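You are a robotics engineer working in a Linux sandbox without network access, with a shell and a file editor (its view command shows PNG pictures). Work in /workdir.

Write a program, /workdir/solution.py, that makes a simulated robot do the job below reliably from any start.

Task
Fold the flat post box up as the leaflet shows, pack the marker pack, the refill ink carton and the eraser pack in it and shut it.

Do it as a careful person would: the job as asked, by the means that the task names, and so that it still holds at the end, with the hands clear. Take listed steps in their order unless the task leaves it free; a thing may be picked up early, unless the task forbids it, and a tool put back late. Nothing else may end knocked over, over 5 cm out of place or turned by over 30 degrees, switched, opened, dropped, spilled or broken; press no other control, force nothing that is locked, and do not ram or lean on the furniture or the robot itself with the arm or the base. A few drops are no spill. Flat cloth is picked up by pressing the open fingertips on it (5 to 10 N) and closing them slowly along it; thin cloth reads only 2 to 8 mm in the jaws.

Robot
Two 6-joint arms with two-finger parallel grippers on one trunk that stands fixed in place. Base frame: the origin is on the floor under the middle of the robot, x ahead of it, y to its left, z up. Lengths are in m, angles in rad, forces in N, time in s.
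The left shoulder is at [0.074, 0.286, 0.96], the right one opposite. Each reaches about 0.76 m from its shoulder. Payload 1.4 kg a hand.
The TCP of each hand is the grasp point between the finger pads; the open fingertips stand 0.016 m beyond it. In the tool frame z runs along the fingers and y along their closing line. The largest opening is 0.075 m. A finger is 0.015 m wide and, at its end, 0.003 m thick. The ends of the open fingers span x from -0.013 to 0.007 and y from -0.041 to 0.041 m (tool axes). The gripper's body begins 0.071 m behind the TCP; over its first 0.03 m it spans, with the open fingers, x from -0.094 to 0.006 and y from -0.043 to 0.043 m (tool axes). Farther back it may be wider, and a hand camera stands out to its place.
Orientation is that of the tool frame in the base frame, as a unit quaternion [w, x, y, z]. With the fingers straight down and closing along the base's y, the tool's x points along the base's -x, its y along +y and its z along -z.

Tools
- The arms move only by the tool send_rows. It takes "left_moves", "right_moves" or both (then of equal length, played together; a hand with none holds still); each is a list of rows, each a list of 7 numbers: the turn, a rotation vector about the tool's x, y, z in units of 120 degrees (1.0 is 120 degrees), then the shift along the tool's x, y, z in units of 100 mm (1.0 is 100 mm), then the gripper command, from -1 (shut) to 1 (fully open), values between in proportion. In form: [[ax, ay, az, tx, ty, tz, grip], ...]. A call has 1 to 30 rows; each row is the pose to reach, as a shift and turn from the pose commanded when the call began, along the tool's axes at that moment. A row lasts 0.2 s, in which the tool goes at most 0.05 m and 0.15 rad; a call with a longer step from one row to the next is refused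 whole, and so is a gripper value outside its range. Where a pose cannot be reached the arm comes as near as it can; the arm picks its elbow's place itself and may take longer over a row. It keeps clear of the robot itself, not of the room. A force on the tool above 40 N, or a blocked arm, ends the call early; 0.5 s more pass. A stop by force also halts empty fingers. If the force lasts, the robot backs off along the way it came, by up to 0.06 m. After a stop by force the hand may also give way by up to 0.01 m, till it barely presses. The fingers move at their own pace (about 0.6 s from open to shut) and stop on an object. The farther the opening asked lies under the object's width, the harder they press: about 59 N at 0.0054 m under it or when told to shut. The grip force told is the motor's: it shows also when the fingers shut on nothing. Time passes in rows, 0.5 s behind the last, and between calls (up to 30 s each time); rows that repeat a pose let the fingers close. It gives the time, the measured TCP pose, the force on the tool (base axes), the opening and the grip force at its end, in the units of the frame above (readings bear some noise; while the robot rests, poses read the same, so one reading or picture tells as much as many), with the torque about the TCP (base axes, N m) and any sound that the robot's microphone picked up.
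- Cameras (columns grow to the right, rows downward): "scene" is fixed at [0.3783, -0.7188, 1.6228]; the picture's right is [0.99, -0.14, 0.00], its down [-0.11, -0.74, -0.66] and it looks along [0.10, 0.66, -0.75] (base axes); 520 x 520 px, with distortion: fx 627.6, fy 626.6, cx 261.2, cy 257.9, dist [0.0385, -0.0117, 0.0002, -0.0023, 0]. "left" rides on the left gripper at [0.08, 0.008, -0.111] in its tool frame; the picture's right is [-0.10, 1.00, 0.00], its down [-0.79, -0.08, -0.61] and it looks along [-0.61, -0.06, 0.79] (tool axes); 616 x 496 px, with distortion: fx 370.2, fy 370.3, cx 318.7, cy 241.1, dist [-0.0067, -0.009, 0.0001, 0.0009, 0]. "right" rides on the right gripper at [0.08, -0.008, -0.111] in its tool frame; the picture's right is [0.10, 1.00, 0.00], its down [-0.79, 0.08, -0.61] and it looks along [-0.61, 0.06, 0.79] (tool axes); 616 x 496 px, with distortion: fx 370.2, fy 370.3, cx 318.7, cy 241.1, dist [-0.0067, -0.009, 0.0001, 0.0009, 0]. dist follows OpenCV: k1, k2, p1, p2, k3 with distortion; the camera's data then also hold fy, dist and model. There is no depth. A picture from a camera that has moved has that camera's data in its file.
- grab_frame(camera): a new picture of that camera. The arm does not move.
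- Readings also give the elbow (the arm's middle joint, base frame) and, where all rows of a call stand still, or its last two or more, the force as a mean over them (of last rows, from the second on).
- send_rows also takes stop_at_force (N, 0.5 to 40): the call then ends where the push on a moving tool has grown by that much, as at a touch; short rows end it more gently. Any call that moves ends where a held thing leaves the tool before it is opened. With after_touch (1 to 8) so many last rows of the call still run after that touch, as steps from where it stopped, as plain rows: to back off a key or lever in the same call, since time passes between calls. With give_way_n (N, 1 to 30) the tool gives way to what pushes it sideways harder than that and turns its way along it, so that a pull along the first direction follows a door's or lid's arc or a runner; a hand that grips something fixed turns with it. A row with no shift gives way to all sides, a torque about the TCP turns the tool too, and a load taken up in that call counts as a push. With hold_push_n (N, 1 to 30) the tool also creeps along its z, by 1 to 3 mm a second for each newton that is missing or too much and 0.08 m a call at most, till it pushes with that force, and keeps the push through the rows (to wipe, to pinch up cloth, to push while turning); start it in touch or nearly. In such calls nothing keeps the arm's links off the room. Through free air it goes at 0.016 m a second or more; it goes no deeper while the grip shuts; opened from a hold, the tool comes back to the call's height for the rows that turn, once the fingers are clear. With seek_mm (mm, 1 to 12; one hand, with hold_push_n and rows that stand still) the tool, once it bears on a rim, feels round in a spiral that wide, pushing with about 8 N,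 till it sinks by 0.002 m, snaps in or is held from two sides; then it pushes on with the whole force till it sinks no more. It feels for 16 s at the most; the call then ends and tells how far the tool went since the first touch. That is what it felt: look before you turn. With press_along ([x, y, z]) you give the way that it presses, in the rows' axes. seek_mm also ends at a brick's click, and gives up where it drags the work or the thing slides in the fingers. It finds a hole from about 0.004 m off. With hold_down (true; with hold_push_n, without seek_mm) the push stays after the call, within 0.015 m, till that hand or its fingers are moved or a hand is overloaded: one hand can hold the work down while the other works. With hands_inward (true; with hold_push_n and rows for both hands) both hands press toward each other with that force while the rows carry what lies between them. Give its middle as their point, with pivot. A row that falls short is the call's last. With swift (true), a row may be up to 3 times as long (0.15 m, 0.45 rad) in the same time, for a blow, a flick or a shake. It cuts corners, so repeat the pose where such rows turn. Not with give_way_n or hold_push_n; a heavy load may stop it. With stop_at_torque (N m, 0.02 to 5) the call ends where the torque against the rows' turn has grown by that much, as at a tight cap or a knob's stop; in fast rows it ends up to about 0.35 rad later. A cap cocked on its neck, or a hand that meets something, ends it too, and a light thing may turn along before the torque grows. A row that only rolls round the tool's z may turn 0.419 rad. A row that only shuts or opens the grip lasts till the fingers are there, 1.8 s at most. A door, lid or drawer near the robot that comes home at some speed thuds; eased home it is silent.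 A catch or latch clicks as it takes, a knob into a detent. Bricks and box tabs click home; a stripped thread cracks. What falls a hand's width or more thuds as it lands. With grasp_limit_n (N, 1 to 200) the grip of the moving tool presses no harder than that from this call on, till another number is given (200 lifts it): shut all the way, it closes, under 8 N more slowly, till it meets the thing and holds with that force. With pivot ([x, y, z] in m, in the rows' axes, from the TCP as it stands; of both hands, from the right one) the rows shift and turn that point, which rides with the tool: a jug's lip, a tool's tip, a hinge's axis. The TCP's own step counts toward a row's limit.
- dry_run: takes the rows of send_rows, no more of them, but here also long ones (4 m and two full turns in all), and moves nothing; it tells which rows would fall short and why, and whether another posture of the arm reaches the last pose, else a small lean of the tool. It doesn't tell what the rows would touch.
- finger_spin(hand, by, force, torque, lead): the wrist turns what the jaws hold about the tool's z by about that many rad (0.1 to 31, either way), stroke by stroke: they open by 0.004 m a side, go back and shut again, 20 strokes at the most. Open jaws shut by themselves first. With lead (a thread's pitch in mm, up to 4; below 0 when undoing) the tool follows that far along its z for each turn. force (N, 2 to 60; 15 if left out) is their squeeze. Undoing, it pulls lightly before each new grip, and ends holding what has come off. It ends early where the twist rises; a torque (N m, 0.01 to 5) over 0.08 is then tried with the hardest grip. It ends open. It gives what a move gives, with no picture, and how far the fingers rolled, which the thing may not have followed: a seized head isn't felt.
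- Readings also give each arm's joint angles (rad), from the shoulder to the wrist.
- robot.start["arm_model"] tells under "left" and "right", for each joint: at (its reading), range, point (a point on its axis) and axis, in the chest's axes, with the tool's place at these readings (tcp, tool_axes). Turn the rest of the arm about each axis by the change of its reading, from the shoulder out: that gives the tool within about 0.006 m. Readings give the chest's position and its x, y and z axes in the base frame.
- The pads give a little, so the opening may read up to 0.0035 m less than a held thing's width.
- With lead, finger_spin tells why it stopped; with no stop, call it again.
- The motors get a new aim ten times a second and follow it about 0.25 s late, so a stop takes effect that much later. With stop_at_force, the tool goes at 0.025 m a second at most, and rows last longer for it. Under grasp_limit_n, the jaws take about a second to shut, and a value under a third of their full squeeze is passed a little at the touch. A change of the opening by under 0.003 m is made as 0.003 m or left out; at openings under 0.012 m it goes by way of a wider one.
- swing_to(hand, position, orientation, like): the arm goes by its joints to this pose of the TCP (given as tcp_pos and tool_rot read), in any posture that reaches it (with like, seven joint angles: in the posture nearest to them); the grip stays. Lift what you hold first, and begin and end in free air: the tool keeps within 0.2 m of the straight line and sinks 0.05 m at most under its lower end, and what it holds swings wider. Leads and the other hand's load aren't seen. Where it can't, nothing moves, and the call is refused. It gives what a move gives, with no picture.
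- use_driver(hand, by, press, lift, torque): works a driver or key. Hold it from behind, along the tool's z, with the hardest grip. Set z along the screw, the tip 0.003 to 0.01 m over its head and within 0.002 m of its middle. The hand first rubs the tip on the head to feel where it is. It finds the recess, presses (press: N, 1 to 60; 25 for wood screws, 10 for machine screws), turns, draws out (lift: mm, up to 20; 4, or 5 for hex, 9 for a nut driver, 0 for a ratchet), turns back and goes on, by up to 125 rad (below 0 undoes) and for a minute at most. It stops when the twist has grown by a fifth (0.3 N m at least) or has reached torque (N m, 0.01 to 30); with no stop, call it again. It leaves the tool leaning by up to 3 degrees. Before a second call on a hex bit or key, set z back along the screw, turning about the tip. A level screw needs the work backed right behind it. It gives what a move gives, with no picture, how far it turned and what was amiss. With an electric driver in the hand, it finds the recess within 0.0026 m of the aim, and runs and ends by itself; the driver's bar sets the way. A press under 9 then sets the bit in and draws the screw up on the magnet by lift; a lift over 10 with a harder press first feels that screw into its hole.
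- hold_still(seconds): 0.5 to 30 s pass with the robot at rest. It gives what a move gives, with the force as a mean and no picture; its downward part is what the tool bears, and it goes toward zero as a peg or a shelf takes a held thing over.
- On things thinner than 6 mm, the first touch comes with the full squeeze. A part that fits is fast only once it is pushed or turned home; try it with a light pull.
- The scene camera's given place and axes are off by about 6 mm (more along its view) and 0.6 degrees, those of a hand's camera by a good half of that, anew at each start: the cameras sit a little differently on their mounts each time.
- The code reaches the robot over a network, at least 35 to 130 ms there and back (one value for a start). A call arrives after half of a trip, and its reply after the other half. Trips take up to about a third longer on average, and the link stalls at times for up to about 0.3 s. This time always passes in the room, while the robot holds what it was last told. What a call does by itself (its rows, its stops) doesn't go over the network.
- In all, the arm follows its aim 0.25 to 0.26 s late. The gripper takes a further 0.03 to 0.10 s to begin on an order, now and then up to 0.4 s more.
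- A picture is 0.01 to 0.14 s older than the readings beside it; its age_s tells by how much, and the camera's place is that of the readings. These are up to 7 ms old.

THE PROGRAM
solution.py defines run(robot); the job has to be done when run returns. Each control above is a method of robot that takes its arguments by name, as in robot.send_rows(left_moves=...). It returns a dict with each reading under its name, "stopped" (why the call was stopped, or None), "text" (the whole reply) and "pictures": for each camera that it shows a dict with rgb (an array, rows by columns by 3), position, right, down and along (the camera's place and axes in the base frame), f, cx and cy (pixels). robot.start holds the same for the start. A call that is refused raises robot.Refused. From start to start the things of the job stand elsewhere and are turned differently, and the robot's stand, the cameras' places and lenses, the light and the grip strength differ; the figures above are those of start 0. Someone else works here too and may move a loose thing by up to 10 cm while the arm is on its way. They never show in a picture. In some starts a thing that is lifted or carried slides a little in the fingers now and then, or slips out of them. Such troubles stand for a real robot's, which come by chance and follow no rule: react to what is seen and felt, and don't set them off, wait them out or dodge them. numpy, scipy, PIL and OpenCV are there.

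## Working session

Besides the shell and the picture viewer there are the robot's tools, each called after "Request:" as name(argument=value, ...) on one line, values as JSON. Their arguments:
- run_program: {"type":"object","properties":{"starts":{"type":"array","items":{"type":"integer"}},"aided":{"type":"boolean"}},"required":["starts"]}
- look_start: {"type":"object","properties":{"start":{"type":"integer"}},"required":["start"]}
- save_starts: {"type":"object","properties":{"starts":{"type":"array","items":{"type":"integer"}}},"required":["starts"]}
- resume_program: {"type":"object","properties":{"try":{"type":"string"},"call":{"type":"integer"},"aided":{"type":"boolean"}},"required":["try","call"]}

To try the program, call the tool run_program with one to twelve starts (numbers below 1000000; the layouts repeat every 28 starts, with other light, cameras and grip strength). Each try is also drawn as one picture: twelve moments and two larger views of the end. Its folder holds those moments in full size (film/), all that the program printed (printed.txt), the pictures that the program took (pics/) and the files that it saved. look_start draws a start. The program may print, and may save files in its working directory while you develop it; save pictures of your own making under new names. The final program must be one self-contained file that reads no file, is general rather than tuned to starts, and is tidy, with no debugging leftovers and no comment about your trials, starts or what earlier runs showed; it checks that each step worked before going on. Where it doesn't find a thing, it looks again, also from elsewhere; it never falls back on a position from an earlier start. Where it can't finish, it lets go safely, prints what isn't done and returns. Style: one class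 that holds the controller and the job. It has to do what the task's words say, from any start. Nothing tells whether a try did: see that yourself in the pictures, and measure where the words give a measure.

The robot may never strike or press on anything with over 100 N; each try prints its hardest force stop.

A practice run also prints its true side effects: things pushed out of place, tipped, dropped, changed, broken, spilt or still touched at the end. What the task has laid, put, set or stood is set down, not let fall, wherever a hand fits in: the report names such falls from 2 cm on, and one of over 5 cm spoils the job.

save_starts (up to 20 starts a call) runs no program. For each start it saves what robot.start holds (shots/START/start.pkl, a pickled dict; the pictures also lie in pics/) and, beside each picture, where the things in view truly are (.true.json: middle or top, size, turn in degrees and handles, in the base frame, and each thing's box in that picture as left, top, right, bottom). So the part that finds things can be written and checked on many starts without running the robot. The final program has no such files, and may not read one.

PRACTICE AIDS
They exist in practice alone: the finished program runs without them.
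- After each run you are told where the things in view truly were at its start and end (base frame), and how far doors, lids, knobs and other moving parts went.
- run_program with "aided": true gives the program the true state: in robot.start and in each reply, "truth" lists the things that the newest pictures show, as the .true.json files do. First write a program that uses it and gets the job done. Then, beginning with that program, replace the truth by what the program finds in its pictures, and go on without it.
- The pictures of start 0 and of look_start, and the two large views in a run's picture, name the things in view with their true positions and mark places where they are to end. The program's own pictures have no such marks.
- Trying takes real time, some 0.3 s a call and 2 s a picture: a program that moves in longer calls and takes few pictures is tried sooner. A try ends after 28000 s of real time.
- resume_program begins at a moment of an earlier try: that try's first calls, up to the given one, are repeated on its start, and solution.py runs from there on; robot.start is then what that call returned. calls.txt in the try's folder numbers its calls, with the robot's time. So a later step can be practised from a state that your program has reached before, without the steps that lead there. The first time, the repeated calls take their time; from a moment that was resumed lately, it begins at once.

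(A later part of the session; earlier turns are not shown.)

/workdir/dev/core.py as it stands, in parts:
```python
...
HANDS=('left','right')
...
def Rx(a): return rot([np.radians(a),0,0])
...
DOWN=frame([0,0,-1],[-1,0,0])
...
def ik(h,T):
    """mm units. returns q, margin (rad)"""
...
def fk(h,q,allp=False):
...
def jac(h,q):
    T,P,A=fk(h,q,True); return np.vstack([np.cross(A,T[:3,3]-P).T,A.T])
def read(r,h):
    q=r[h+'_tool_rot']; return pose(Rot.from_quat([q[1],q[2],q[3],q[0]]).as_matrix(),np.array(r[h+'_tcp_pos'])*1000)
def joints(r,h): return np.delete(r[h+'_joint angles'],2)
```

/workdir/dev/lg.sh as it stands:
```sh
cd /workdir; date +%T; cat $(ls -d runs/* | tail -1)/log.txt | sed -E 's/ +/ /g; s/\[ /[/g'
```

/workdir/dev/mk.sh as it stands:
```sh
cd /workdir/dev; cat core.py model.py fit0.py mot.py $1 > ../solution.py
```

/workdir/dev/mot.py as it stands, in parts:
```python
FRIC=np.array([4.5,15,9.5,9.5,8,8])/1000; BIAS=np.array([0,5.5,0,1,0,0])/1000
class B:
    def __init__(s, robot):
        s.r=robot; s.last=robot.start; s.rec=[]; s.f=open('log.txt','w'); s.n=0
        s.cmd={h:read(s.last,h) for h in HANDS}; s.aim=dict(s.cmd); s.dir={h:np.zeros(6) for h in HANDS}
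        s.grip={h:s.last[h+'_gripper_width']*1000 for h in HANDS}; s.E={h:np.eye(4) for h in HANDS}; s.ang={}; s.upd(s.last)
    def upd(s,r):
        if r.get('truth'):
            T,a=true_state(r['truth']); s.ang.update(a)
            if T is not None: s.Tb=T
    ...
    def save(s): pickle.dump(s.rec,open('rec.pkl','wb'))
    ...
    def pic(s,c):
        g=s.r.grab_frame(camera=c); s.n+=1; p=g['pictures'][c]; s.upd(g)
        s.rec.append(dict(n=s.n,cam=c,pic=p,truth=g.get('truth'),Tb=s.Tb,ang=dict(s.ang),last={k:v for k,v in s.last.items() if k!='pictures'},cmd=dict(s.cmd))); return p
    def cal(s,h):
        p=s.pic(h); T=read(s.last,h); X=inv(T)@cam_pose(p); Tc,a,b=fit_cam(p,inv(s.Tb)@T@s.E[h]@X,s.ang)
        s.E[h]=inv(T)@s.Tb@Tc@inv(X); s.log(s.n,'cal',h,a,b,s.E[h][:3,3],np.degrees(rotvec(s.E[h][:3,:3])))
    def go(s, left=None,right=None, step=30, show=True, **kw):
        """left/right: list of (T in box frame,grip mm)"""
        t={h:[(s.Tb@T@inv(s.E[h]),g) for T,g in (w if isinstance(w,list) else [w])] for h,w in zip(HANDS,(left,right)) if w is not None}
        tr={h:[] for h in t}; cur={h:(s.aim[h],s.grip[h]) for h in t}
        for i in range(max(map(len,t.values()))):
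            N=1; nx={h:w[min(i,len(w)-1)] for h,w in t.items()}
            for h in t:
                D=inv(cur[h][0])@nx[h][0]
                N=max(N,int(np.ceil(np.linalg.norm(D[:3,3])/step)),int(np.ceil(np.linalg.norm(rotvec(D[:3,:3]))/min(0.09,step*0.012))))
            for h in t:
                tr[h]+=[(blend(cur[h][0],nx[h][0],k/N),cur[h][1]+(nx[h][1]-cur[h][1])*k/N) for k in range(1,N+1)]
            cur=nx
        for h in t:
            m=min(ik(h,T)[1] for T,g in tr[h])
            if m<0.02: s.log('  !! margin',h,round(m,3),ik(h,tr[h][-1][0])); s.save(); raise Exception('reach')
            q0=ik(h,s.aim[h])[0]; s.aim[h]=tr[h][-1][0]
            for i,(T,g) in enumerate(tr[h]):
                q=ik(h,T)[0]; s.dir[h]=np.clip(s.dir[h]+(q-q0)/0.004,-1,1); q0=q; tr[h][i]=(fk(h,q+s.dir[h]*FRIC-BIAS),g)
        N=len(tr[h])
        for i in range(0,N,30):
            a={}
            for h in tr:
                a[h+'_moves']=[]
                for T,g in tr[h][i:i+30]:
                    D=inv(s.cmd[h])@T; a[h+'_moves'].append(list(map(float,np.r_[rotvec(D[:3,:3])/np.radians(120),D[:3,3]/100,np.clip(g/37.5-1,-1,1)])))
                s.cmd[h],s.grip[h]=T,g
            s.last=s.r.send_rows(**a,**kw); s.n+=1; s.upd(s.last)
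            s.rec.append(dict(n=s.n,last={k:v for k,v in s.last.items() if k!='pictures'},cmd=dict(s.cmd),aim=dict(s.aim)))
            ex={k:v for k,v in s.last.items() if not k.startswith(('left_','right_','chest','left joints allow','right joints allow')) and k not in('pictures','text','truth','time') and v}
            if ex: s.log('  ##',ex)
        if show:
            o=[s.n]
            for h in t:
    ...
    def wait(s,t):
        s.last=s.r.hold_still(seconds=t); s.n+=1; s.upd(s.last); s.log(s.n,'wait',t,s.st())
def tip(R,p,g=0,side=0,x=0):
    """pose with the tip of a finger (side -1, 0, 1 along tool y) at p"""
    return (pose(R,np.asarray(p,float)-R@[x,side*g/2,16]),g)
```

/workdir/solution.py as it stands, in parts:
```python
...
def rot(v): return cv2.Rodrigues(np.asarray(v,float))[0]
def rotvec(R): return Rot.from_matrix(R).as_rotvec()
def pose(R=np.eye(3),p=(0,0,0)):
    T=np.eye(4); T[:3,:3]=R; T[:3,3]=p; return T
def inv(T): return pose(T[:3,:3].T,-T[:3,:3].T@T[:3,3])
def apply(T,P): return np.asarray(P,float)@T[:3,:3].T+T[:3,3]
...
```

```bash
sh /workdir/dev/lg.sh
```

```text
08:43:13
2 cal left 157 301 [5.1 0.7 -1. ] [0.6 -2.7 3.2]
3 cal right 168 298 [4.6 -3.2 -4.2] [-0.2 -0.7 2.6]
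4 r [-4.3 -4. 4.4] e [3.3 3.9 34.3] F [-6 -4 11] w 0 box 443 32 10 
6 l [0.7 141. 1.7] e [0.7 21.9 5.9] F [-4 8 5] w 0 box 443 32 10 
7 l [1.3 140.9 3.2] e [1.3 21.5 -3.7] F [0 4 -3] w 0 box 443 32 10 sideL=1
8 l [1.1 141. 5.8] e [1.1 20.8 -5.4] F [2 3 -4] w 0 box 443 32 10 sideL=4
9 l [0.7 127.8 15.3] e [0.7 7.9 -0.3] F [1 1 -2] w 0 box 443 32 10 sideL=1
10 l [3.1 124.8 18.5] e [2.9 5. -1.3] F [0 0 -3] w 0 box 443 32 10 sideL=1
11 l [3.1 124.8 24.5] e [3. 5.4 -1. ] F [1 1 -4] w 0 box 443 32 10 sideL=1
12 l [2.7 122.1 30. ] e [2.5 3.9 -0.8] F [6 -2 -4] w 0 box 443 32 10 sideL=1
13 l [2. 119.8 36.2] e [1.9 3.6 -0.3] F [2 0 -3] w 0 box 443 32 10 sideL=1
```

```bash
cd /workdir/dev; python3 -c "
from core import *
E=[];TA=[]
for run in ['004','005','006','007']:
 for r in pickle.load(open(f'../runs/{run}_start0/rec.pkl','rb')):
  for h in HANDS:
   if 'cam' in r or (run=='004' and r['n']>56): continue
   q=joints(r['last'],h); qc=ik(h,r['cmd'][h])[0]; J=jac(h,q); J[:3]/=1000
   tau=J.T@np.r_[r['last'][h+'_force'],r['last'][h+'_ft_torque']]; E.append(q-qc);TA.append(tau)
E=np.array(E);TA=np.array(TA)
im=np.full((500,900,3),255,'u1')
for j in range(6):
  ox,oy=150+300*(j%3),125+250*(j//3); a,b=abs(E[:,j]).max(),abs(TA[:,j]).max()
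  cv2.line(im,(ox-140,oy),(ox+140,oy),(200,)*3);cv2.line(im,(ox,oy-120),(ox,oy+120),(200,)*3)
  for e,t in zip(E[:,j],TA[:,j]): cv2.circle(im,(int(ox+e/a*140),int(oy-t/b*115)),1,(0,0,0))
  cv2.putText(im,'%.3f rad %.2f Nm'%(a,b),(ox-140,oy-105),0,.4,(0,0,255))
cv2.imwrite('../v/a.png',im)
np.set_printoptions(precision=2)
print(np.linalg.lstsq(np.c_[E,np.ones(len(E))],TA,rcond=None)[0].T)
"
```

```text
[[ 73.17  -7.32  28.63   3.78  -5.95  -6.97   0.01]
 [ 10.11  14.84  40.06 -25.36   7.39 -11.97   0.1 ]
 [ 13.   -28.1   72.42  -7.6   12.86  -9.77   0.08]
 [  5.49 -35.95  37.31   3.07   8.44  -1.08   0.08]
 [-15.97   5.53 -10.04  -3.58   6.6   -6.47   0.01]
 [  5.04   0.8   -1.23   0.92  -0.15   7.9    0.  ]]
```

View /workdir/v/a.png

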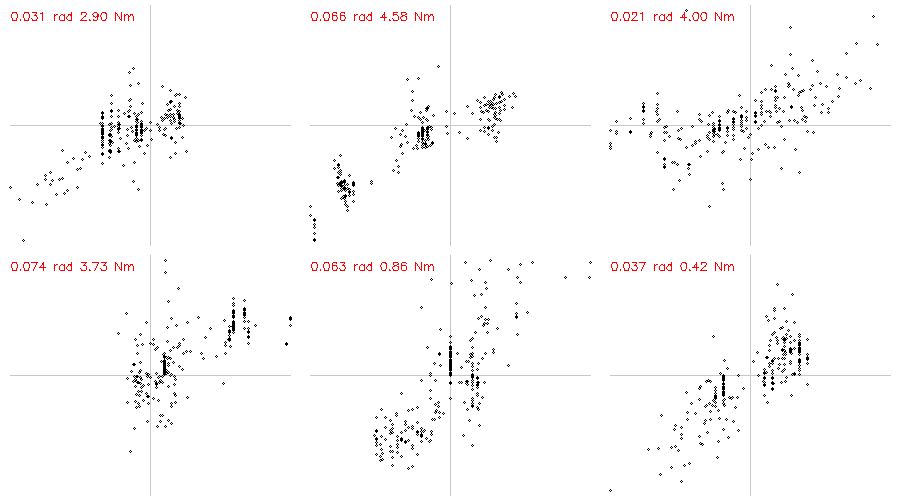

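```bash
cd /workdir/dev; python3 -c "
from core import *
from scipy.optimize import least_squares
E=[];W=[];JJ=[]
for run in ['004','005','006','007']:
 for r in pickle.load(open(f'../runs/{run}_start0/rec.pkl','rb')):
  for h in HANDS:
   if 'cam' in r or (run=='004' and r['n']>56): continue
   q=joints(r['last'],h); qc=ik(h,r['cmd'][h])[0]; J=jac(h,q); J[:3]/=1000
   W.append(np.r_[r['last'][h+'_force'],r['last'][h+'_ft_torque']]); E.append(q-qc);JJ.append(J)
E=np.array(E);W=np.array(W);JJ=np.array(JJ)
def pred(x):
  tau=E*x[:6]+np.r_[0,x[8:11],0,0]; A=JJ@JJ.transpose(0,2,1)+np.diag([x[6]**2]*3+[x[7]**2]*3)
  return np.linalg.solve(A,JJ@tau[...,None])[...,0]
r=least_squares(lambda x:((pred(x)-W)*[1,1,1,15,15,15]).ravel(),[80,80,80,10,10,10,.01,.3,0,0,0],loss='soft_l1')
np.set_printoptions(precision=3);print(r.x,(pred(r.x)-W).std(0),W.std(0))
"
```

```text
[52.049 44.444 43.959 36.396 48.352 43.148  0.003  5.926 -0.029  0.211 -0.092] [2.583 1.259 0.852 0.063 0.068 0.048] [3.654 2.852 4.368 0.064 0.07  0.057]
```

```bash
cd /workdir/dev; python3 -c "
from core import *
np.set_printoptions(precision=2)
for run,h,ns in [('004','left',[7,8,9,10,11,12,13]),('005','left',[7,9,10,11]),('007','left',[6,7,8]),('007','right',[4,6,8,10,12])]:
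 for r in pickle.load(open(f'../runs/{run}_start0/rec.pkl','rb')):
   if r['n'] not in ns: continue
   q=joints(r['last'],h); qc=ik(h,r['cmd'][h])[0]; J=jac(h,q); J[:3]/=1000
   w=np.r_[r['last'][h+'_force'],r['last'][h+'_ft_torque']]
   print(run,r['n'],((q-qc)*1000).round().astype(int),J.T@w,w[3:])
"
```

```text
004 7 [  7 -12  -8  13  12  11] [ 0.21 -0.72 -0.05  0.41 -0.15  0.1 ] [0.01 0.12 0.07]
004 8 [  7 -24 -11  27  12  12] [ 0.27 -1.65 -0.2   0.7  -0.07  0.1 ] [ 0.11 -0.03  0.07]
004 9 [  7 -37 -12  42  12  12] [ 0.24 -2.26 -0.05  1.14 -0.09  0.13] [ 0.1  -0.04  0.11]
004 10 [  7 -50 -14  56  12  12] [ 0.16 -2.84  0.14  1.61 -0.03  0.  ] [ 0.09 -0.04  0.02]
004 11 [  7 -37 -12  43  10  12] [ 0.1  -2.34 -0.27  0.93  0.03  0.  ] [ 0.1  -0.14  0.01]
004 12 [  7 -24 -11  28  10  11] [ 0.53 -1.9  -0.49  0.55 -0.24  0.09] [ 0.05 -0.07  0.03]
004 13 [  7 -12  -8  14  10  11] [-0.06 -0.9  -0.73 -0.16  0.09  0.04] [ 0.09 -0.02  0.04]
005 7 [ -6 -21   9  15  -5  -5] [ 0.3  -0.46  1.22  1.01 -0.31 -0.08] [ 0.06 -0.12 -0.04]
005 9 [-13 -20   7  16  -9 -10] [-0.79 -0.69  1.03  0.97 -0.12 -0.16] [-0.06 -0.08 -0.07]
005 10 [-23 -23  10  21 -10 -17] [-1.28 -0.39  0.94  0.75  0.21 -0.33] [-0.06 -0.14 -0.14]
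005 11 [-31 -23  11  30  -7 -16] [-1.57 -0.78  1.33  1.21  0.09 -0.32] [-0.09 -0.12 -0.13]
007 6 [-29 -28  13  40  52 -37] [-1.89 -0.48  1.77  1.77  0.73 -0.42] [-0.09 -0.17 -0.05]
007 7 [-23  25  13  17  63 -26] [-1.37  1.22  0.99  0.18  0.73 -0.27] [-0.03 -0.11 -0.07]
007 8 [-19  30  12  13  63 -23] [-1.36  1.27  0.44 -0.3   0.84 -0.15] [ 0.13 -0.07 -0.01]
007 4 [ -7 -66 -13  74 -30   9] [ 0.01 -3.6  -0.25  1.85 -0.63  0.13] [-0.12  0.06 -0.06]
007 6 [ -9 -64 -13  74 -31   9] [-0.43 -3.76 -0.53  1.61 -0.52  0.1 ] [-0.09  0.05 -0.06]
007 8 [ -9 -64 -15  74 -31   9] [-0.15 -3.79 -0.34  1.81 -0.63  0.02] [-0.01 -0.03 -0.01]
007 10 [ -9 -64 -13  72 -33   9] [-0.66 -4.31 -1.36  0.99 -0.48  0.1 ] [-0.11  0.08 -0.01]
007 12 [ -9 -64 -13  72 -33   9] [-0.69 -3.97 -1.18  1.   -0.42  0.09] [-0.11  0.08 -0.01]
```

```bash
cd /workdir; python3 - <<'EOF'
s=open('dev/mot.py').read()
s=s.replace("class B:","STIFF=np.array([57,57,57,27,14,11.])\nclass B:")
s=s.replace("s.grip={h:s.last[h+'_gripper_width']*1000 for h in HANDS}","s.grip={h:np.r_[s.last[h+'_gripper_width']*1000,np.zeros(6)] for h in HANDS}")
s=s.replace("tr[h][i]=(fk(h,q+s.dir[h]*FRIC-BIAS),g)","tr[h][i]=(fk(h,q+s.dir[h]*FRIC-BIAS+jac(h,q).T@(g[1:].reshape(2,3)@s.Tb[:3,:3].T).ravel()/1000/STIFF),g)")
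s=s.replace("np.clip(g/37.5-1,-1,1)","np.clip(g[0]/37.5-1,-1,1)")
s=s.replace("def tip(R,p,g=0,side=0,x=0):","def tip(R,p,g=0,side=0,x=0,F=(0,0,0)):")
s=s.replace("R@[x,side*g/2,16]),g)","R@[x,side*g/2,16]),np.r_[g,F,np.cross(R@[x,side*g/2,16],F)])")
open('dev/mot.py','w').write(s)
EOF
cat > dev/e2.py <<'EOF'
def run(robot):
    b=B(robot)
    RR=Rx(20)@DOWN   # right hand leans to the right
    b.go(left=tip(Rx(-20)@DOWN,[0,170,60],0),right=[tip(RR,[0,-100,130]),tip(RR,[0,-20,30])],show=0)
    b.cal('left'); b.cal('right')
    b.go(right=[tip(RR,[0,-20,2]),tip(RR,[0,-20,2],F=(0,0,-6)),tip(RR,[0,-20,2],F=(0,0,-18))],step=5)
    RL=Rx(-10)@DOWN; g=0
    def arc(a,r=36,off=3):
        a=np.radians(a); return [0,91.5+r*np.cos(a)+off*np.sin(a),1.4+r*np.sin(a)-off*np.cos(a)]
    for N in (6,10):
        b.go(left=tip(RL,[0,152,12],g,1),show=0)
        b.go(left=[tip(RL,[0,150,0],F=(0,0,-2)),tip(RL,[0,139,0],F=(0,0,-2)),tip(RL,[0,139,0],F=(0,-N,-2))],step=5)
        for a in (3,6,10,15,25,40):
            b.go(left=tip(RL,arc(a,48,0),F=Rx(a)@[0,-N,1]),step=3)
            if b.ang['sideL']<a-10: break
        b.pic('left')
        if b.ang['sideL']>10: break
    else: return b.save()
    a0=40
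    b.go(left=[tip(RL,arc(40,51,0)),tip(RL,arc(5,58,0))],step=5)
    a0=10
    for a in (70,90,110,130,150):
        b.go(left=[tip(Rx(-min(35+max(x-40,0),50))@DOWN,arc(x,42)) for x in np.linspace(a0,a,6)],step=8)
        a0=max(a-70,10)
        b.go(left=[tip(Rx(-min(35+max(x-40,0),50))@DOWN,arc(x,42+max(70-x,0)*.5)) for x in np.linspace(a,a0,6)],step=8)
        b.wait(3)
    b.pic('left'); b.pic('right'); b.wait(20)
    b.save()
EOF
sh dev/mk.sh e2.py
```

```text
(no output)
```

Request:
run_program(starts=[0], aided=true)

```text
start 0: the program crashed; ended at 6 s after 4 calls; force stops 0; side effects: none; picture: runs/008_start0/film.png
truly, at the start (base frame, m): flat post box middle [0.441, 0.028, 0.741], turned -80.0 degrees; marker pack middle [0.481, -0.239, 0.758], turned 106.0 degrees; flat post box inside top [0.442, 0.029, 0.743], turned -80.0 degrees; refill ink carton middle [0.568, -0.238, 0.76], turned 99.0 degrees; eraser pack middle [0.639, -0.19, 0.757], turned 111.0 degrees; flat post box inner wall middle [0.303, 0.005, 0.741], turned to -0.0 degrees (shut 90.0, open 0.0); flat post box wall top middle [0.329, 0.009, 0.741], turned to -0.0 degrees (shut 90.0, open 0.0); flat post box front wall middle [0.356, 0.014, 0.741], turned to -0.0 degrees (shut 90.0, open 0.0); flat post box left front ear middle [0.335, 0.128, 0.741], turned to -0.0 degrees (shut 90.0, open 0.0); flat post box right front ear middle [0.374, -0.1, 0.741], turned to -0.0 degrees (shut 90.0, open 0.0); flat post box left side middle [0.421, 0.142, 0.741], turned to 0.0 degrees (shut 90.0, open 0.0); flat post box right side middle [0.46, -0.086, 0.741], turned to 0.0 degrees (shut 90.0, open 0.0); flat post box back wall middle [0.525, 0.043, 0.741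], turned to -0.0 degrees (shut 90.0, open 0.0); flat post box left back ear middle [0.505, 0.156, 0.741], turned to 0.0 degrees (shut 90.0, open 0.0); flat post box right back ear middle [0.544, -0.071, 0.741], turned to 0.0 degrees (shut 90.0, open 0.0); flat post box lid middle [0.605, 0.056, 0.741], turned to -0.0 degrees (shut 90.0, open 0.0)
truly, at the end (base frame, m): flat post box middle [0.441, 0.028, 0.741], turned -80.0 degrees; marker pack middle [0.481, -0.239, 0.758], turned 106.0 degrees; flat post box inside top [0.442, 0.029, 0.743], turned -80.0 degrees; refill ink carton middle [0.568, -0.238, 0.76], turned 99.0 degrees; eraser pack middle [0.639, -0.19, 0.757], turned 111.0 degrees; flat post box left side middle [0.421, 0.142, 0.741], turned to 0.0 degrees (shut 90.0, open 0.0); flat post box front wall middle [0.356, 0.014, 0.741], turned to -0.0 degrees (shut 90.0, open 0.0); flat post box right side middle [0.46, -0.086, 0.741], turned to 0.0 degrees (shut 90.0, open 0.0); flat post box back wall middle [0.525, 0.043, 0.741], turned to -0.0 degrees (shut 90.0, open 0.0); flat post box wall top middle [0.329, 0.009, 0.741], turned to -0.0 degrees (shut 90.0, open 0.0); flat post box left back ear middle [0.505, 0.156, 0.741], turned to 0.0 degrees (shut 90.0, open 0.0); flat post box left front ear middle [0.335, 0.128, 0.741], turned to -0.0 degrees (shut 90.0, open 0.0); flat post box right back ear middle [0.544, -0.071, 0.741], turned to 0.0 degrees (shut 90.0, open 0.0); flat post box right front ear middle [0.374, -0.1, 0.741], turned to -0.0 degrees (shut 90.0, open 0.0); flat post box inner wall middle [0.303, 0.005, 0.741], turned to -0.0 degrees (shut 90.0, open 0.0); flat post box lid middle [0.605, 0.056, 0.741], turned to -0.0 degrees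 (shut 90.0, open 0.0)
truly, parts that move: flat post box inner wall turns from 90 (shut) to 0 (open) degrees: -0 at the start, -0 to -0 on the way, -0 at the end; flat post box wall top turns from 90 (shut) to 0 (open) degrees: -0 at the start, -0 to -0 on the way, -0 at the end; flat post box front wall turns from 90 (shut) to 0 (open) degrees: -0 at the start, -0 to -0 on the way, -0 at the end; flat post box left front ear turns from 90 (shut) to 0 (open) degrees: -0 at the start, -0 to -0 on the way, -0 at the end; flat post box right front ear turns from 90 (shut) to 0 (open) degrees: -0 at the start, -0 to -0 on the way, -0 at the end; flat post box left side turns from 90 (shut) to 0 (open) degrees: 0 at the start, 0 to 0 on the way, 0 at the end; flat post box right side turns from 90 (shut) to 0 (open) degrees: 0 at the start, 0 to 0 on the way, 0 at the end; flat post box back wall turns from 90 (shut) to 0 (open) degrees: -0 at the start, -0 to -0 on the way, -0 at the end
Traceback (most recent call last):
  File "solution.py", line 218, in run
    b.go(right=[tip(RR,[0,-20,2]),tip(RR,[0,-20,2],F=(0,0,-6)),tip(RR,[0,-20,2],F=(0,0,-18))],step=5)
    ~~~~^^^^^^^^^^^^^^^^^^^^^^^^^^^^^^^^^^^^^^^^^^^^^^^^^^^^^^^^^^^^^^^^^^^^^^^^^^^^^^^^^^^^^^^^^^^^^
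  File "solution.py", line 197, in go
    s.last=s.r.send_rows(**a,**kw); s.n+=1; s.upd(s.last)
           ~~~~~~~~~~~~~^^^^^^^^^^
Refused: row 9 steps farther than a row can; nothing moved
```

```bash
sh /workdir/dev/lg.sh
```

```text
08:44:34
2 cal left 145 301 [4.9 0.7 -0.5] [0.6 -2.6 3.2]
3 cal right 188 315 [4.7 -3.3 -4.4] [-0.2 -0.7 2.6]
```

```bash
cd /workdir; python3 - <<'EOF'
s=open('dev/mot.py').read()
s=s.replace("N=max(N,int(","N=max(N,int(np.ceil(np.linalg.norm((cur[h][1]-nx[h][1])[1:4])/2.5)),int(")
open('dev/mot.py','w').write(s)
EOF
cat > dev/mock.py <<'EOF'
"""kinematic stand-in for the robot: catches crashes, long rows and reach problems offline"""
import sys,os,json,pickle,runpy,numpy as np
sys.path.insert(0,'/workdir/dev'); from core import *
class Mock:
    class Refused(Exception): pass
    def __init__(s,n):
        s.start=pickle.load(open(f'/workdir/shots/{n}/start.pkl','rb')); s.truth=json.load(open(f'/workdir/shots/{n}/pics/000_scene.true.json'))['things']; s.start['truth']=s.truth
        s.T={h:read(s.start,h) for h in HANDS}; s.g={h:.075 for h in HANDS}; s.n=0
    def state(s):
        r=dict(s.start); r.pop('arm_model'); s.n+=1
        for h in HANDS:
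            q=Rot.from_matrix(s.T[h][:3,:3]).as_quat(); r[h+'_tcp_pos']=list(s.T[h][:3,3]/1000); r[h+'_tool_rot']=[q[3],*q[:3]]; r[h+'_gripper_width']=s.g[h]; r[h+'_joint angles']=list(np.insert(ik(h,s.T[h])[0],2,0))
        return r
    def send_rows(s,**k):
        for h in HANDS:
            T0=s.T[h]
            for row in k.get(h+'_moves',[]):
                T=T0@pose(rot(np.array(row[:3])*np.radians(120)),np.array(row[3:6])*100); D=inv(s.T[h])@T
                if np.linalg.norm(D[:3,3])>50 or np.linalg.norm(rotvec(D[:3,:3]))>.15: raise s.Refused('long row')
                if ik(h,T)[1]<-0.1: print('call',s.n+1,h,'short',ik(h,T)[0].round(2).tolist())
                s.T[h]=T; s.g[h]=(row[6]+1)*.0375
        return s.state()
    def hold_still(s,seconds): return s.state()
    def grab_frame(s,camera):
        p=dict(s.start['pictures'][camera]); s.n+=1
        if camera!='scene':
            M=s.T[camera]@inv(read(s.start,camera)); p['rgb']=p['rgb']*0
            for k in ('right','down','along'): p[k]=M[:3,:3]@p[k]
            p['position']=apply(M,p['position']*1000)/1000
        return dict(pictures={camera:p},truth=s.truth)
if __name__=='__main__':
    os.makedirs('/tmp/mock',exist_ok=True); os.chdir('/tmp/mock'); m=Mock(int(sys.argv[1]) if len(sys.argv)>1 else 0)
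    runpy.run_path('/workdir/solution.py')['run'](m); print('mock ok',m.n)
EOF
sh dev/mk.sh e2.py; python3 dev/mock.py
```

```text
mock ok 18
```

Request:
run_program(starts=[0], aided=true)

```text
start 0: the program ran to its end; ended at 24 s after 18 calls; force stops 0; side effects: post box is still touched; picture: runs/009_start0/film.png
truly, at the start (base frame, m): flat post box middle [0.441, 0.028, 0.741], turned -80.0 degrees; marker pack middle [0.481, -0.239, 0.758], turned 106.0 degrees; flat post box inside top [0.442, 0.029, 0.743], turned -80.0 degrees; refill ink carton middle [0.568, -0.238, 0.76], turned 99.0 degrees; eraser pack middle [0.639, -0.19, 0.757], turned 111.0 degrees; flat post box inner wall middle [0.303, 0.005, 0.741], turned to -0.0 degrees (shut 90.0, open 0.0); flat post box wall top middle [0.329, 0.009, 0.741], turned to -0.0 degrees (shut 90.0, open 0.0); flat post box front wall middle [0.356, 0.014, 0.741], turned to -0.0 degrees (shut 90.0, open 0.0); flat post box left front ear middle [0.335, 0.128, 0.741], turned to -0.0 degrees (shut 90.0, open 0.0); flat post box right front ear middle [0.374, -0.1, 0.741], turned to -0.0 degrees (shut 90.0, open 0.0); flat post box left side middle [0.421, 0.142, 0.741], turned to 0.0 degrees (shut 90.0, open 0.0); flat post box right side middle [0.46, -0.086, 0.741], turned to 0.0 degrees (shut 90.0, open 0.0); flat post box back wall middle [0.525, 0.043, 0.741], turned to -0.0 degrees (shut 90.0, open 0.0); flat post box left back ear middle [0.505, 0.156, 0.741], turned to 0.0 degrees (shut 90.0, open 0.0); flat post box right back ear middle [0.544, -0.071, 0.741], turned to 0.0 degrees (shut 90.0, open 0.0); flat post box lid middle [0.605, 0.056, 0.741], turned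 to -0.0 degrees (shut 90.0, open 0.0)
truly, at the end (base frame, m): flat post box middle [0.441, 0.028, 0.741], turned -80.0 degrees; marker pack middle [0.481, -0.239, 0.758], turned 106.0 degrees; flat post box inside top [0.442, 0.029, 0.743], turned -80.0 degrees; refill ink carton middle [0.568, -0.238, 0.76], turned 99.0 degrees; eraser pack middle [0.639, -0.19, 0.757], turned 111.0 degrees; flat post box left side middle [0.421, 0.142, 0.741], turned to 0.0 degrees (shut 90.0, open 0.0); flat post box back wall middle [0.525, 0.043, 0.741], turned to 0.0 degrees (shut 90.0, open 0.0); flat post box left front ear middle [0.335, 0.128, 0.742], turned to 0.0 degrees (shut 90.0, open 0.0); flat post box right side middle [0.46, -0.086, 0.741], turned to 0.0 degrees (shut 90.0, open 0.0); flat post box front wall middle [0.356, 0.014, 0.741], turned to -0.0 degrees (shut 90.0, open 0.0); flat post box left back ear middle [0.505, 0.156, 0.742], turned to 0.0 degrees (shut 90.0, open 0.0); flat post box right back ear middle [0.544, -0.071, 0.742], turned to 0.0 degrees (shut 90.0, open 0.0); flat post box wall top middle [0.329, 0.009, 0.742], turned to -0.0 degrees (shut 90.0, open 0.0); flat post box right front ear middle [0.374, -0.1, 0.742], turned to -0.0 degrees (shut 90.0, open 0.0); flat post box inner wall middle [0.302, 0.005, 0.742], turned to -0.0 degrees (shut 90.0, open 0.0); flat post box lid middle [0.605, 0.056, 0.742], turned to -0.0 degrees (shut 90.0, open 0.0)
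truly, parts that move: flat post box inner wall turns from 90 (shut) to 0 (open) degrees: -0 at the start, -0 to -0 on the way, -0 at the end; flat post box wall top turns from 90 (shut) to 0 (open) degrees: -0 at the start, -0 to -0 on the way, -0 at the end; flat post box front wall turns from 90 (shut) to 0 (open) degrees: -0 at the start, -0 to -0 on the way, -0 at the end; flat post box left front ear turns from 90 (shut) to 0 (open) degrees: -0 at the start, -0 to -0 on the way, 0 at the end; flat post box right front ear turns from 90 (shut) to 0 (open) degrees: -0 at the start, -0 to -0 on the way, -0 at the end; flat post box left side turns from 90 (shut) to 0 (open) degrees: 0 at the start, 0 to 10 on the way, 0 at the end; flat post box right side turns from 90 (shut) to 0 (open) degrees: 0 at the start, 0 to 0 on the way, 0 at the end; flat post box back wall turns from 90 (shut) to 0 (open) degrees: -0 at the start, -0 to -0 on the way, 0 at the end
```

```bash
sh /workdir/dev/lg.sh
```

```text
08:48:32
2 cal left 146 301 [4.8 0.7 -0.8] [0.6 -2.6 3.2]
3 cal right 188 315 [4.7 -3.3 -4.4] [-0.2 -0.7 2.6]
4 r [-0.6 -21.3 1.9] e [-0.4 -1.4 -0.1] F [-7 -5 26] w 0 box 441 28 10 
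6 l [-2.4 140.2 1.4] e [-2.2 0.8 1.5] F [-4 8 4] w 0 box 441 28 10 
7 l [-1.6 139.8 5.5] e [-1.6 -0. 1.6] F [3 4 -5] w 0 box 441 28 10 sideL=4
8 l [-1.6 139.5 8. ] e [-1.5 -0.1 1.6] F [4 5 -3] w 0 box 441 28 10 sideL=7
9 l [-3.2 116.1 18.4] e [-3.1 -21.9 8.5] F [1 1 -2] w 0 box 441 28 10 
10 l [-2.4 114.3 21.2] e [-2.4 -22.8 7.2] F [1 1 -3] w 0 box 441 28 10 
13 l [-2.8 139.1 1.6] e [-2.7 -0.4 1.7] F [-3 12 2] w 0 box 441 28 10 
14 l [-2.5 138.6 8. ] e [-2.4 -1.4 4.2] F [0 9 -4] w 0 box 441 28 10 sideL=7
15 l [-2.6 138.5 9.5] e [-2.5 -1.3 3.2] F [2 9 -3] w 0 box 441 28 10 sideL=9
16 l [-2.6 138.3 10.2] e [-2.6 -1. 0.5] F [2 9 -4] w 0 box 441 28 10 sideL=10
17 l [-10. 102.9 19.2] e [-9.7 -34.2 5.2] F [1 -2 -4] w 0 box 441 28 10 
```

```bash
cd /workdir; sed -i 's/STIFF=np.array(\[57,57,57,27,14,11.\])/STIFF=np.array([75,75,75,36,15,11.])/' dev/mot.py
cat > dev/e2.py <<'EOF'
def run(robot):
    b=B(robot)
    RR=Rx(20)@DOWN   # right hand leans to the right
    b.go(left=tip(Rx(-20)@DOWN,[0,170,60],0),right=[tip(RR,[0,-100,130]),tip(RR,[0,-40,30])],show=0)
    b.cal('left'); b.cal('right')
    b.go(right=[tip(RR,[0,-40,2]),tip(RR,[0,-40,2],F=(0,0,-20))],step=5)
    RL=Rx(-12)@DOWN; g=75
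    def arc(a,r=36,off=3):
        a=np.radians(a); return [0,91.5+r*np.cos(a)+off*np.sin(a),1.4+r*np.sin(a)-off*np.cos(a)]
    for N in (6,11):
        b.go(left=tip(RL,[0,152,12],g,1),show=0)
        b.go(left=[tip(RL,[0,150,0],g,1,F=(0,0,-2)),tip(RL,[0,138,0],g,1,F=(0,0,-2)),tip(RL,[0,138,0],g,1,F=(0,-N,-2))],step=5)
        for a in (3,6,10,15,20,25,30,40):
            b.go(left=tip(RL,arc(a,47,0),g,1,F=Rx(a)@[0,-N,1]),step=3)
            if b.ang['sideL']<a-12: break
        b.pic('left')
        if b.ang['sideL']>10: break
    else: return b.save()
    a0=40
    b.go(left=[tip(RL,arc(40,47,0),g,1),tip(RL,arc(5,58,0),g,1)],step=5)
    a0=7
    for a in (70,90,110,130,150):
        b.go(left=[tip(Rx(-min(35+max(x-40,0),50))@DOWN,arc(x,42),g,1) for x in np.linspace(a0,a,6)],step=8)
        a0=max(a-70,7)
        b.go(left=[tip(Rx(-min(35+max(x-40,0),50))@DOWN,arc(x,42+max(70-x,0)*.5),g,1) for x in np.linspace(a,a0,6)],step=8)
        b.wait(3)
    b.pic('left'); b.pic('right'); b.wait(20)
    b.save()
EOF
sh dev/mk.sh e2.py; python3 dev/mock.py
```

```text
mock ok 18
```

Request:
run_program(starts=[0], aided=true)

```text
start 0: the program ran to its end; ended at 27 s after 21 calls; force stops 0; side effects: post box is still touched; picture: runs/010_start0/film.png
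truly, at the start (base frame, m): flat post box middle [0.441, 0.028, 0.741], turned -80.0 degrees; marker pack middle [0.481, -0.239, 0.758], turned 106.0 degrees; flat post box inside top [0.442, 0.029, 0.743], turned -80.0 degrees; refill ink carton middle [0.568, -0.238, 0.76], turned 99.0 degrees; eraser pack middle [0.639, -0.19, 0.757], turned 111.0 degrees; flat post box inner wall middle [0.303, 0.005, 0.741], turned to -0.0 degrees (shut 90.0, open 0.0); flat post box wall top middle [0.329, 0.009, 0.741], turned to -0.0 degrees (shut 90.0, open 0.0); flat post box front wall middle [0.356, 0.014, 0.741], turned to -0.0 degrees (shut 90.0, open 0.0); flat post box left front ear middle [0.335, 0.128, 0.741], turned to -0.0 degrees (shut 90.0, open 0.0); flat post box right front ear middle [0.374, -0.1, 0.741], turned to -0.0 degrees (shut 90.0, open 0.0); flat post box left side middle [0.421, 0.142, 0.741], turned to 0.0 degrees (shut 90.0, open 0.0); flat post box right side middle [0.46, -0.086, 0.741], turned to 0.0 degrees (shut 90.0, open 0.0); flat post box back wall middle [0.525, 0.043, 0.741], turned to -0.0 degrees (shut 90.0, open 0.0); flat post box left back ear middle [0.505, 0.156, 0.741], turned to 0.0 degrees (shut 90.0, open 0.0); flat post box right back ear middle [0.544, -0.071, 0.741], turned to 0.0 degrees (shut 90.0, open 0.0); flat post box lid middle [0.605, 0.056, 0.741], turned to -0.0 degrees (shut 90.0, open 0.0)
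truly, at the end (base frame, m): flat post box middle [0.441, 0.028, 0.741], turned -80.0 degrees; marker pack middle [0.481, -0.239, 0.758], turned 106.0 degrees; flat post box inside top [0.442, 0.028, 0.743], turned -80.0 degrees; refill ink carton middle [0.568, -0.238, 0.76], turned 99.0 degrees; eraser pack middle [0.639, -0.19, 0.757], turned 111.0 degrees; flat post box left side middle [0.421, 0.142, 0.742], turned to 0.0 degrees (shut 90.0, open 0.0); flat post box right side middle [0.46, -0.086, 0.742], turned to 0.0 degrees (shut 90.0, open 0.0); flat post box back wall middle [0.525, 0.043, 0.741], turned to 0.0 degrees (shut 90.0, open 0.0); flat post box front wall middle [0.356, 0.014, 0.742], turned to 0.0 degrees (shut 90.0, open 0.0); flat post box left front ear middle [0.335, 0.127, 0.742], turned to 0.0 degrees (shut 90.0, open 0.0); flat post box right back ear middle [0.544, -0.071, 0.742], turned to 0.0 degrees (shut 90.0, open 0.0); flat post box left back ear middle [0.505, 0.156, 0.742], turned to 0.0 degrees (shut 90.0, open 0.0); flat post box right front ear middle [0.374, -0.1, 0.742], turned to 0.0 degrees (shut 90.0, open 0.0); flat post box wall top middle [0.329, 0.009, 0.742], turned to -0.0 degrees (shut 90.0, open 0.0); flat post box inner wall middle [0.302, 0.005, 0.742], turned to -0.0 degrees (shut 90.0, open 0.0); flat post box lid middle [0.604, 0.056, 0.742], turned to -0.0 degrees (shut 90.0, open 0.0)
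truly, parts that move: flat post box inner wall turns from 90 (shut) to 0 (open) degrees: -0 at the start, -0 to -0 on the way, -0 at the end; flat post box wall top turns from 90 (shut) to 0 (open) degrees: -0 at the start, -0 to -0 on the way, -0 at the end; flat post box front wall turns from 90 (shut) to 0 (open) degrees: -0 at the start, -0 to -0 on the way, 0 at the end; flat post box left front ear turns from 90 (shut) to 0 (open) degrees: -0 at the start, -0 to -0 on the way, 0 at the end; flat post box right front ear turns from 90 (shut) to 0 (open) degrees: -0 at the start, -0 to -0 on the way, 0 at the end; flat post box left side turns from 90 (shut) to 0 (open) degrees: 0 at the start, 0 to 14.7 on the way, 0 at the end; flat post box right side turns from 90 (shut) to 0 (open) degrees: 0 at the start, 0 to 0 on the way, 0 at the end; flat post box back wall turns from 90 (shut) to 0 (open) degrees: -0 at the start, -0 to -0 on the way, 0 at the end
```

```bash
sh /workdir/dev/lg.sh
```

```text
08:50:27
2 cal left 167 301 [5. 0.6 -0.9] [0.6 -2.7 3.2]
3 cal right 196 317 [4.3 -3.2 -4.5] [-0.2 -0.8 2.6]
4 r [-0.2 -41.3 2.6] e [-0.2 -1.2 0.6] F [6 0 21] w 0 box 441 28 10 
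6 l [-4. 102.3 9.5] e [-3.8 0.7 1.7] F [-5 6 3] w 75 box 441 28 10 
7 l [-3.6 101.9 12.6] e [-3.4 -0.1 1. ] F [-1 5 -5] w 75 box 441 28 10 sideL=3
8 l [-3.5 101.8 14. ] e [-3.3 -0.1 -0.1] F [2 5 -3] w 75 box 441 28 10 sideL=5
9 l [-3.7 101.7 16. ] e [-3.5 0.3 -1.3] F [2 5 -4] w 75 box 441 28 10 sideL=7
10 l [-9.4 86.6 22. ] e [-9. -13.3 0.6] F [0 -1 -4] w 75 box 441 28 10 
13 l [-3.3 100.7 9.8] e [-3.2 -0.9 2. ] F [2 8 0] w 75 box 441 28 10 
14 l [-3. 100.8 15. ] e [-2.9 -1.2 3.4] F [2 7 -5] w 75 box 441 28 10 sideL=6
15 l [-3.1 100.4 16. ] e [-2.9 -1.4 1.9] F [3 8 -4] w 75 box 441 28 10 sideL=7
16 l [-3.2 100.3 18.2] e [-3.2 -1.2 1. ] F [3 9 -4] w 75 box 441 28 10 sideL=10
17 l [-3.5 99.8 19.7] e [-3.4 -0.9 -1.5] F [1 8 -4] w 75 box 441 28 10 sideL=12
18 l [-3.6 99.8 20.1] e [-3.5 0.4 -5.1] F [2 8 -5] w 75 box 441 28 10 sideL=13
19 l [-3.5 99.7 21.9] e [-3.5 1.8 -7. ] F [2 8 -4] w 75 box 441 28 10 sideL=15
20 l [-11.8 62.2 36.3] e [-11.3 -32.2 3.3] F [3 0 -4] w 75 box 441 28 10 
```

```bash
cd /workdir; cat > dev/e2.py <<'EOF'
def run(robot):
    b=B(robot)
    RR=Rx(20)@DOWN   # right hand leans to the right
    b.go(left=tip(Rx(-20)@DOWN,[0,170,60],0),right=[tip(RR,[0,-100,130]),tip(RR,[0,-50,30])],show=0)
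    b.cal('left'); b.cal('right')
    b.go(right=[tip(RR,[0,-50,2]),tip(RR,[0,-50,2],F=(0,0,-26))],step=5)
    RL=Rx(-10)@DOWN; g=75
    def arc(a,r=36,off=3):
        a=np.radians(a); return [0,91.5+r*np.cos(a)+off*np.sin(a),1.4+r*np.sin(a)-off*np.cos(a)]
    for N in (18,23):
        b.go(left=tip(RL,[0,152,12],g,1),show=0)
        b.go(left=[tip(RL,[0,150,0],g,1,F=(0,0,-2)),tip(RL,[0,138,0],g,1,F=(0,0,-2))],step=5,show=0)
        b.go(left=tip(RL,[0,138,0],g,1,F=(0,-N,-3)),right=tip(RR,[0,-50,2],F=(0,N/2,-26)),step=5)
        for a in (8,15,20,25,30,40,50):
            b.go(left=tip(Rx(-10-a/2)@DOWN,arc(a,47,0),g,1,F=Rx(a)@[0,-N,min(a/6,3)]),step=3)
            if b.ang['sideL']<a-20 or b.ang['sideL']<2: break
        if b.ang['sideL']>10: break
    else: return b.save()
    RL=Rx(-35)@DOWN
    b.go(left=[tip(RL,arc(50,47,0),g,1),tip(RL,arc(40,60,0),g,1),tip(RL,arc(5,58,0),g,1)],right=tip(RR,[0,-50,2],F=(0,0,-20)),step=5)
    a0=7
    for a in (70,90,110,130,150):
        b.go(left=[tip(Rx(-min(35+max(x-40,0),50))@DOWN,arc(x,42)) for x in np.linspace(a0,a,6)],step=8)
        a0=max(a-80,7)
        b.go(left=[tip(Rx(-min(35+max(x-40,0),50))@DOWN,arc(x,42+max(70-x,0)*.5)) for x in np.linspace(a,a0,6)],step=8)
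        b.wait(5)
    b.pic('left'); b.pic('right'); b.wait(30)
    b.save()
EOF
sh dev/mk.sh e2.py; python3 dev/mock.py
```

```text
mock ok 12
```

Request:
run_program(starts=[0], aided=true)

```text
start 0: the program ran to its end; ended at 131 s after 41 calls; force stops 0; side effects: post box is still touched; post box left side is still touched; picture: runs/011_start0/film.png
truly, at the start (base frame, m): flat post box middle [0.441, 0.028, 0.741], turned -80.0 degrees; marker pack middle [0.481, -0.239, 0.758], turned 106.0 degrees; flat post box inside top [0.442, 0.029, 0.743], turned -80.0 degrees; refill ink carton middle [0.568, -0.238, 0.76], turned 99.0 degrees; eraser pack middle [0.639, -0.19, 0.757], turned 111.0 degrees; flat post box inner wall middle [0.303, 0.005, 0.741], turned to -0.0 degrees (shut 90.0, open 0.0); flat post box wall top middle [0.329, 0.009, 0.741], turned to -0.0 degrees (shut 90.0, open 0.0); flat post box front wall middle [0.356, 0.014, 0.741], turned to -0.0 degrees (shut 90.0, open 0.0); flat post box left front ear middle [0.335, 0.128, 0.741], turned to -0.0 degrees (shut 90.0, open 0.0); flat post box right front ear middle [0.374, -0.1, 0.741], turned to -0.0 degrees (shut 90.0, open 0.0); flat post box left side middle [0.421, 0.142, 0.741], turned to 0.0 degrees (shut 90.0, open 0.0); flat post box right side middle [0.46, -0.086, 0.741], turned to 0.0 degrees (shut 90.0, open 0.0); flat post box back wall middle [0.525, 0.043, 0.741], turned to -0.0 degrees (shut 90.0, open 0.0); flat post box left back ear middle [0.505, 0.156, 0.741], turned to 0.0 degrees (shut 90.0, open 0.0); flat post box right back ear middle [0.544, -0.071, 0.741], turned to 0.0 degrees (shut 90.0, open 0.0); flat post box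 lid middle [0.605, 0.056, 0.741], turned to -0.0 degrees (shut 90.0, open 0.0)
truly, at the end (base frame, m): flat post box middle [0.428, 0.019, 0.742], turned -73.0 degrees; marker pack middle [0.481, -0.239, 0.758], turned 106.0 degrees; flat post box inside top [0.43, 0.02, 0.743], turned -73.0 degrees; refill ink carton middle [0.568, -0.238, 0.76], turned 99.0 degrees; eraser pack middle [0.639, -0.19, 0.757], turned 111.0 degrees; flat post box left side middle [0.396, 0.124, 0.759], turned to 43.2 degrees (shut 90.0, open 0.0); flat post box right side middle [0.462, -0.091, 0.742], turned to 1.3 degrees (shut 90.0, open 0.0); flat post box left back ear middle [0.478, 0.149, 0.758], turned to 0.0 degrees (shut 90.0, open 0.0); flat post box left front ear middle [0.313, 0.098, 0.758], turned to 0.0 degrees (shut 90.0, open 0.0); flat post box back wall middle [0.51, 0.045, 0.742], turned to 0.0 degrees (shut 90.0, open 0.0); flat post box right back ear middle [0.544, -0.066, 0.742], turned to 0.1 degrees (shut 90.0, open 0.0); flat post box front wall middle [0.346, -0.006, 0.742], turned to 0.5 degrees (shut 90.0, open 0.0); flat post box right front ear middle [0.379, -0.117, 0.742], turned to 0.1 degrees (shut 90.0, open 0.0); flat post box wall top middle [0.32, -0.014, 0.742], turned to -0.0 degrees (shut 90.0, open 0.0); flat post box inner wall middle [0.294, -0.022, 0.742], turned to -0.0 degrees (shut 90.0, open 0.0); flat post box lid middle [0.587, 0.068, 0.742], turned to -0.0 degrees (shut 90.0, open 0.0)
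truly, parts that move: flat post box inner wall turns from 90 (shut) to 0 (open) degrees: -0 at the start, -0 to -0 on the way, -0 at the end; flat post box wall top turns from 90 (shut) to 0 (open) degrees: -0 at the start, -0 to -0 on the way, -0 at the end; flat post box front wall turns from 90 (shut) to 0 (open) degrees: -0 at the start, -0 to 0.6 on the way, 0.5 at the end; flat post box left front ear turns from 90 (shut) to 0 (open) degrees: -0 at the start, -0 to -0 on the way, 0 at the end; flat post box right front ear turns from 90 (shut) to 0 (open) degrees: -0 at the start, -0 to 0.1 on the way, 0.1 at the end; flat post box left side turns from 90 (shut) to 0 (open) degrees: 0 at the start, 0 to 131.2 on the way, 43.2 at the end; flat post box right side turns from 90 (shut) to 0 (open) degrees: 0 at the start, 0 to 2.5 on the way, 1.3 at the end; flat post box back wall turns from 90 (shut) to 0 (open) degrees: -0 at the start, -0 to 0.6 on the way, 0 at the end
```

```bash
sh /workdir/dev/lg.sh
```

```text
08:54:43
2 cal left 169 301 [5. 0.6 -1.1] [0.6 -2.7 3.2]
3 cal right 198 321 [4.2 -3.3 -4.7] [-0.2 -0.8 2.6]
4 r [-2.9 -52.3 0.7] e [-2.7 -2.4 -1.4] F [2 -1 27] w 0 box 441 28 10 
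7 l [-3.2 99. 9. ] e [-3.1 -2.4 2.6] F [3 14 -1] w 75 r [-1.6 -49.4 2.1] e [-1.3 0.4 0. ] F [-3 -9 27] w 0 box 441 28 10 
8 l [-3.4 99. 20.3] e [-3.6 -3.2 3.5] F [2 10 -2] w 75 box 440 28 10 sideL=12
9 l [-3.4 98.7 25.1] e [-3.6 -3.2 0.4] F [9 8 -3] w 75 box 440 28 10 sideL=15
10 l [-3.5 99.1 28.5] e [-3.4 -1.9 -1.6] F [10 7 -3] w 75 box 440 28 10 sideL=17
11 l [-3.8 99.3 30.2] e [-3.8 -0.9 -5.1] F [7 8 -1] w 75 box 440 28 10 sideL=18
12 l [-15.2 49.6 54.1] e [-14.1 -46.5 12.1] F [8 -3 -3] w 75 box 440 28 10 sideL=2
15 l [-3.4 97.7 10.5] e [-4.2 -4. 4.1] F [0 19 -2] w 75 r [-3.2 -48. 1.9] e [-3. 1.6 -0.2] F [4 -11 25] w 0 box 440 28 10 sideL=6
16 l [-3.2 94.2 30.2] e [-3.4 -8.1 13.3] F [6 12 1] w 75 box 440 28 10 sideL=28
17 l [-9.5 42.3 53.9] e [-9.5 -56.2 28. ] F [3 4 -2] w 75 box 440 28 10 sideL=119
18 l [-14.1 33.1 57.5] e [-13.3 -64.3 25.7] F [4 0 -1] w 75 box 440 28 10 sideL=131
19 l [-14.5 33.8 59.6] e [-13.8 -62.8 22.5] F [6 -2 -1] w 75 box 439 28 10 sideL=130
20 l [-15.6 35.5 60.5] e [-14.6 -59.9 18.3] F [4 -1 -1] w 75 box 439 29 10 sideL=129
21 l [-21.6 46.6 56.7] e [-20.6 -46.5 5.2] F [5 -2 -1] w 75 box 439 29 10 sideL=123
22 l [-26.8 61.8 48.6] e [-25.6 -28.5 -10.9] F [1 0 0] w 75 box 439 29 10 sideL=101
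23 l [0.4 117.2 29.4] e [0.4 -1.3 1.4] F [0 -1 3] w 75 r [-0.6 -51.5 2.6] e [-0.5 -1.5 0.5] F [4 -1 21] w 0 box 439 29 10 sideL=71
24 l [0.9 115.4 26.3] e [-2.1 7.6 -12.8] F [5 1 -6] w 2 box 438 30 11 sideL=44
25 l [1.3 118.3 25.7] e [-0.3 -27.4 17.2] F [0 -9 3] w 2 box 430 47 10 sideL=48 sideR=1
26 wait 5 box 430 47 10 sideL=47 sideR=1
27 l [0.3 113.6 27.7] e [-2.7 18.6 -14.7] F [7 8 -6] w 2 box 429 47 11 sideL=45 sideR=1
28 l [1.3 118.3 26.1] e [-0.4 -29.8 14. ] F [1 -11 1] w 2 box 423 59 11 sideL=47 sideR=1
29 wait 5 box 423 60 11 sideL=47 sideR=1
30 l [0.1 113.5 27.4] e [-2.4 24.5 -13.5] F [-1 11 2] w 2 box 424 52 12 sideL=45 sideR=1
31 l [0.6 116.9 35.5] e [-0.4 -21.7 4.9] F [5 -7 -9] w 2 box 420 58 11 sideL=47 sideR=2 tilt=2
32 wait 5 box 420 59 11 sideL=47 sideR=2 tilt=2
33 l [-0.3 113.2 26.7] e [-1.1 27.5 -7.7] F [-6 16 8] w 2 box 425 41 13 sideL=45 sideR=1
34 l [2.1 117.4 33.2] e [-1.8 -5.6 -6. ] F [3 -8 -12] w 2 box 421 45 13 sideL=43 sideR=2 tilt=2
35 wait 5 box 421 45 13 sideL=43 sideR=2 tilt=2
36 l [0.1 113.5 25.7] e [0.4 32.2 1.7] F [-9 21 16] w 2 box 429 23 15 sideL=45 sideR=1
37 l [2.4 117.7 26.3] e [-2. 1.3 -12.9] F [2 -6 -7] w 2 box 431 16 17 sideL=42 sideR=1 tilt=1
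38 wait 5 box 430 16 17 sideL=42 sideR=1 tilt=1
41 wait 30 box 428 19 17 sideL=43 sideR=1
```

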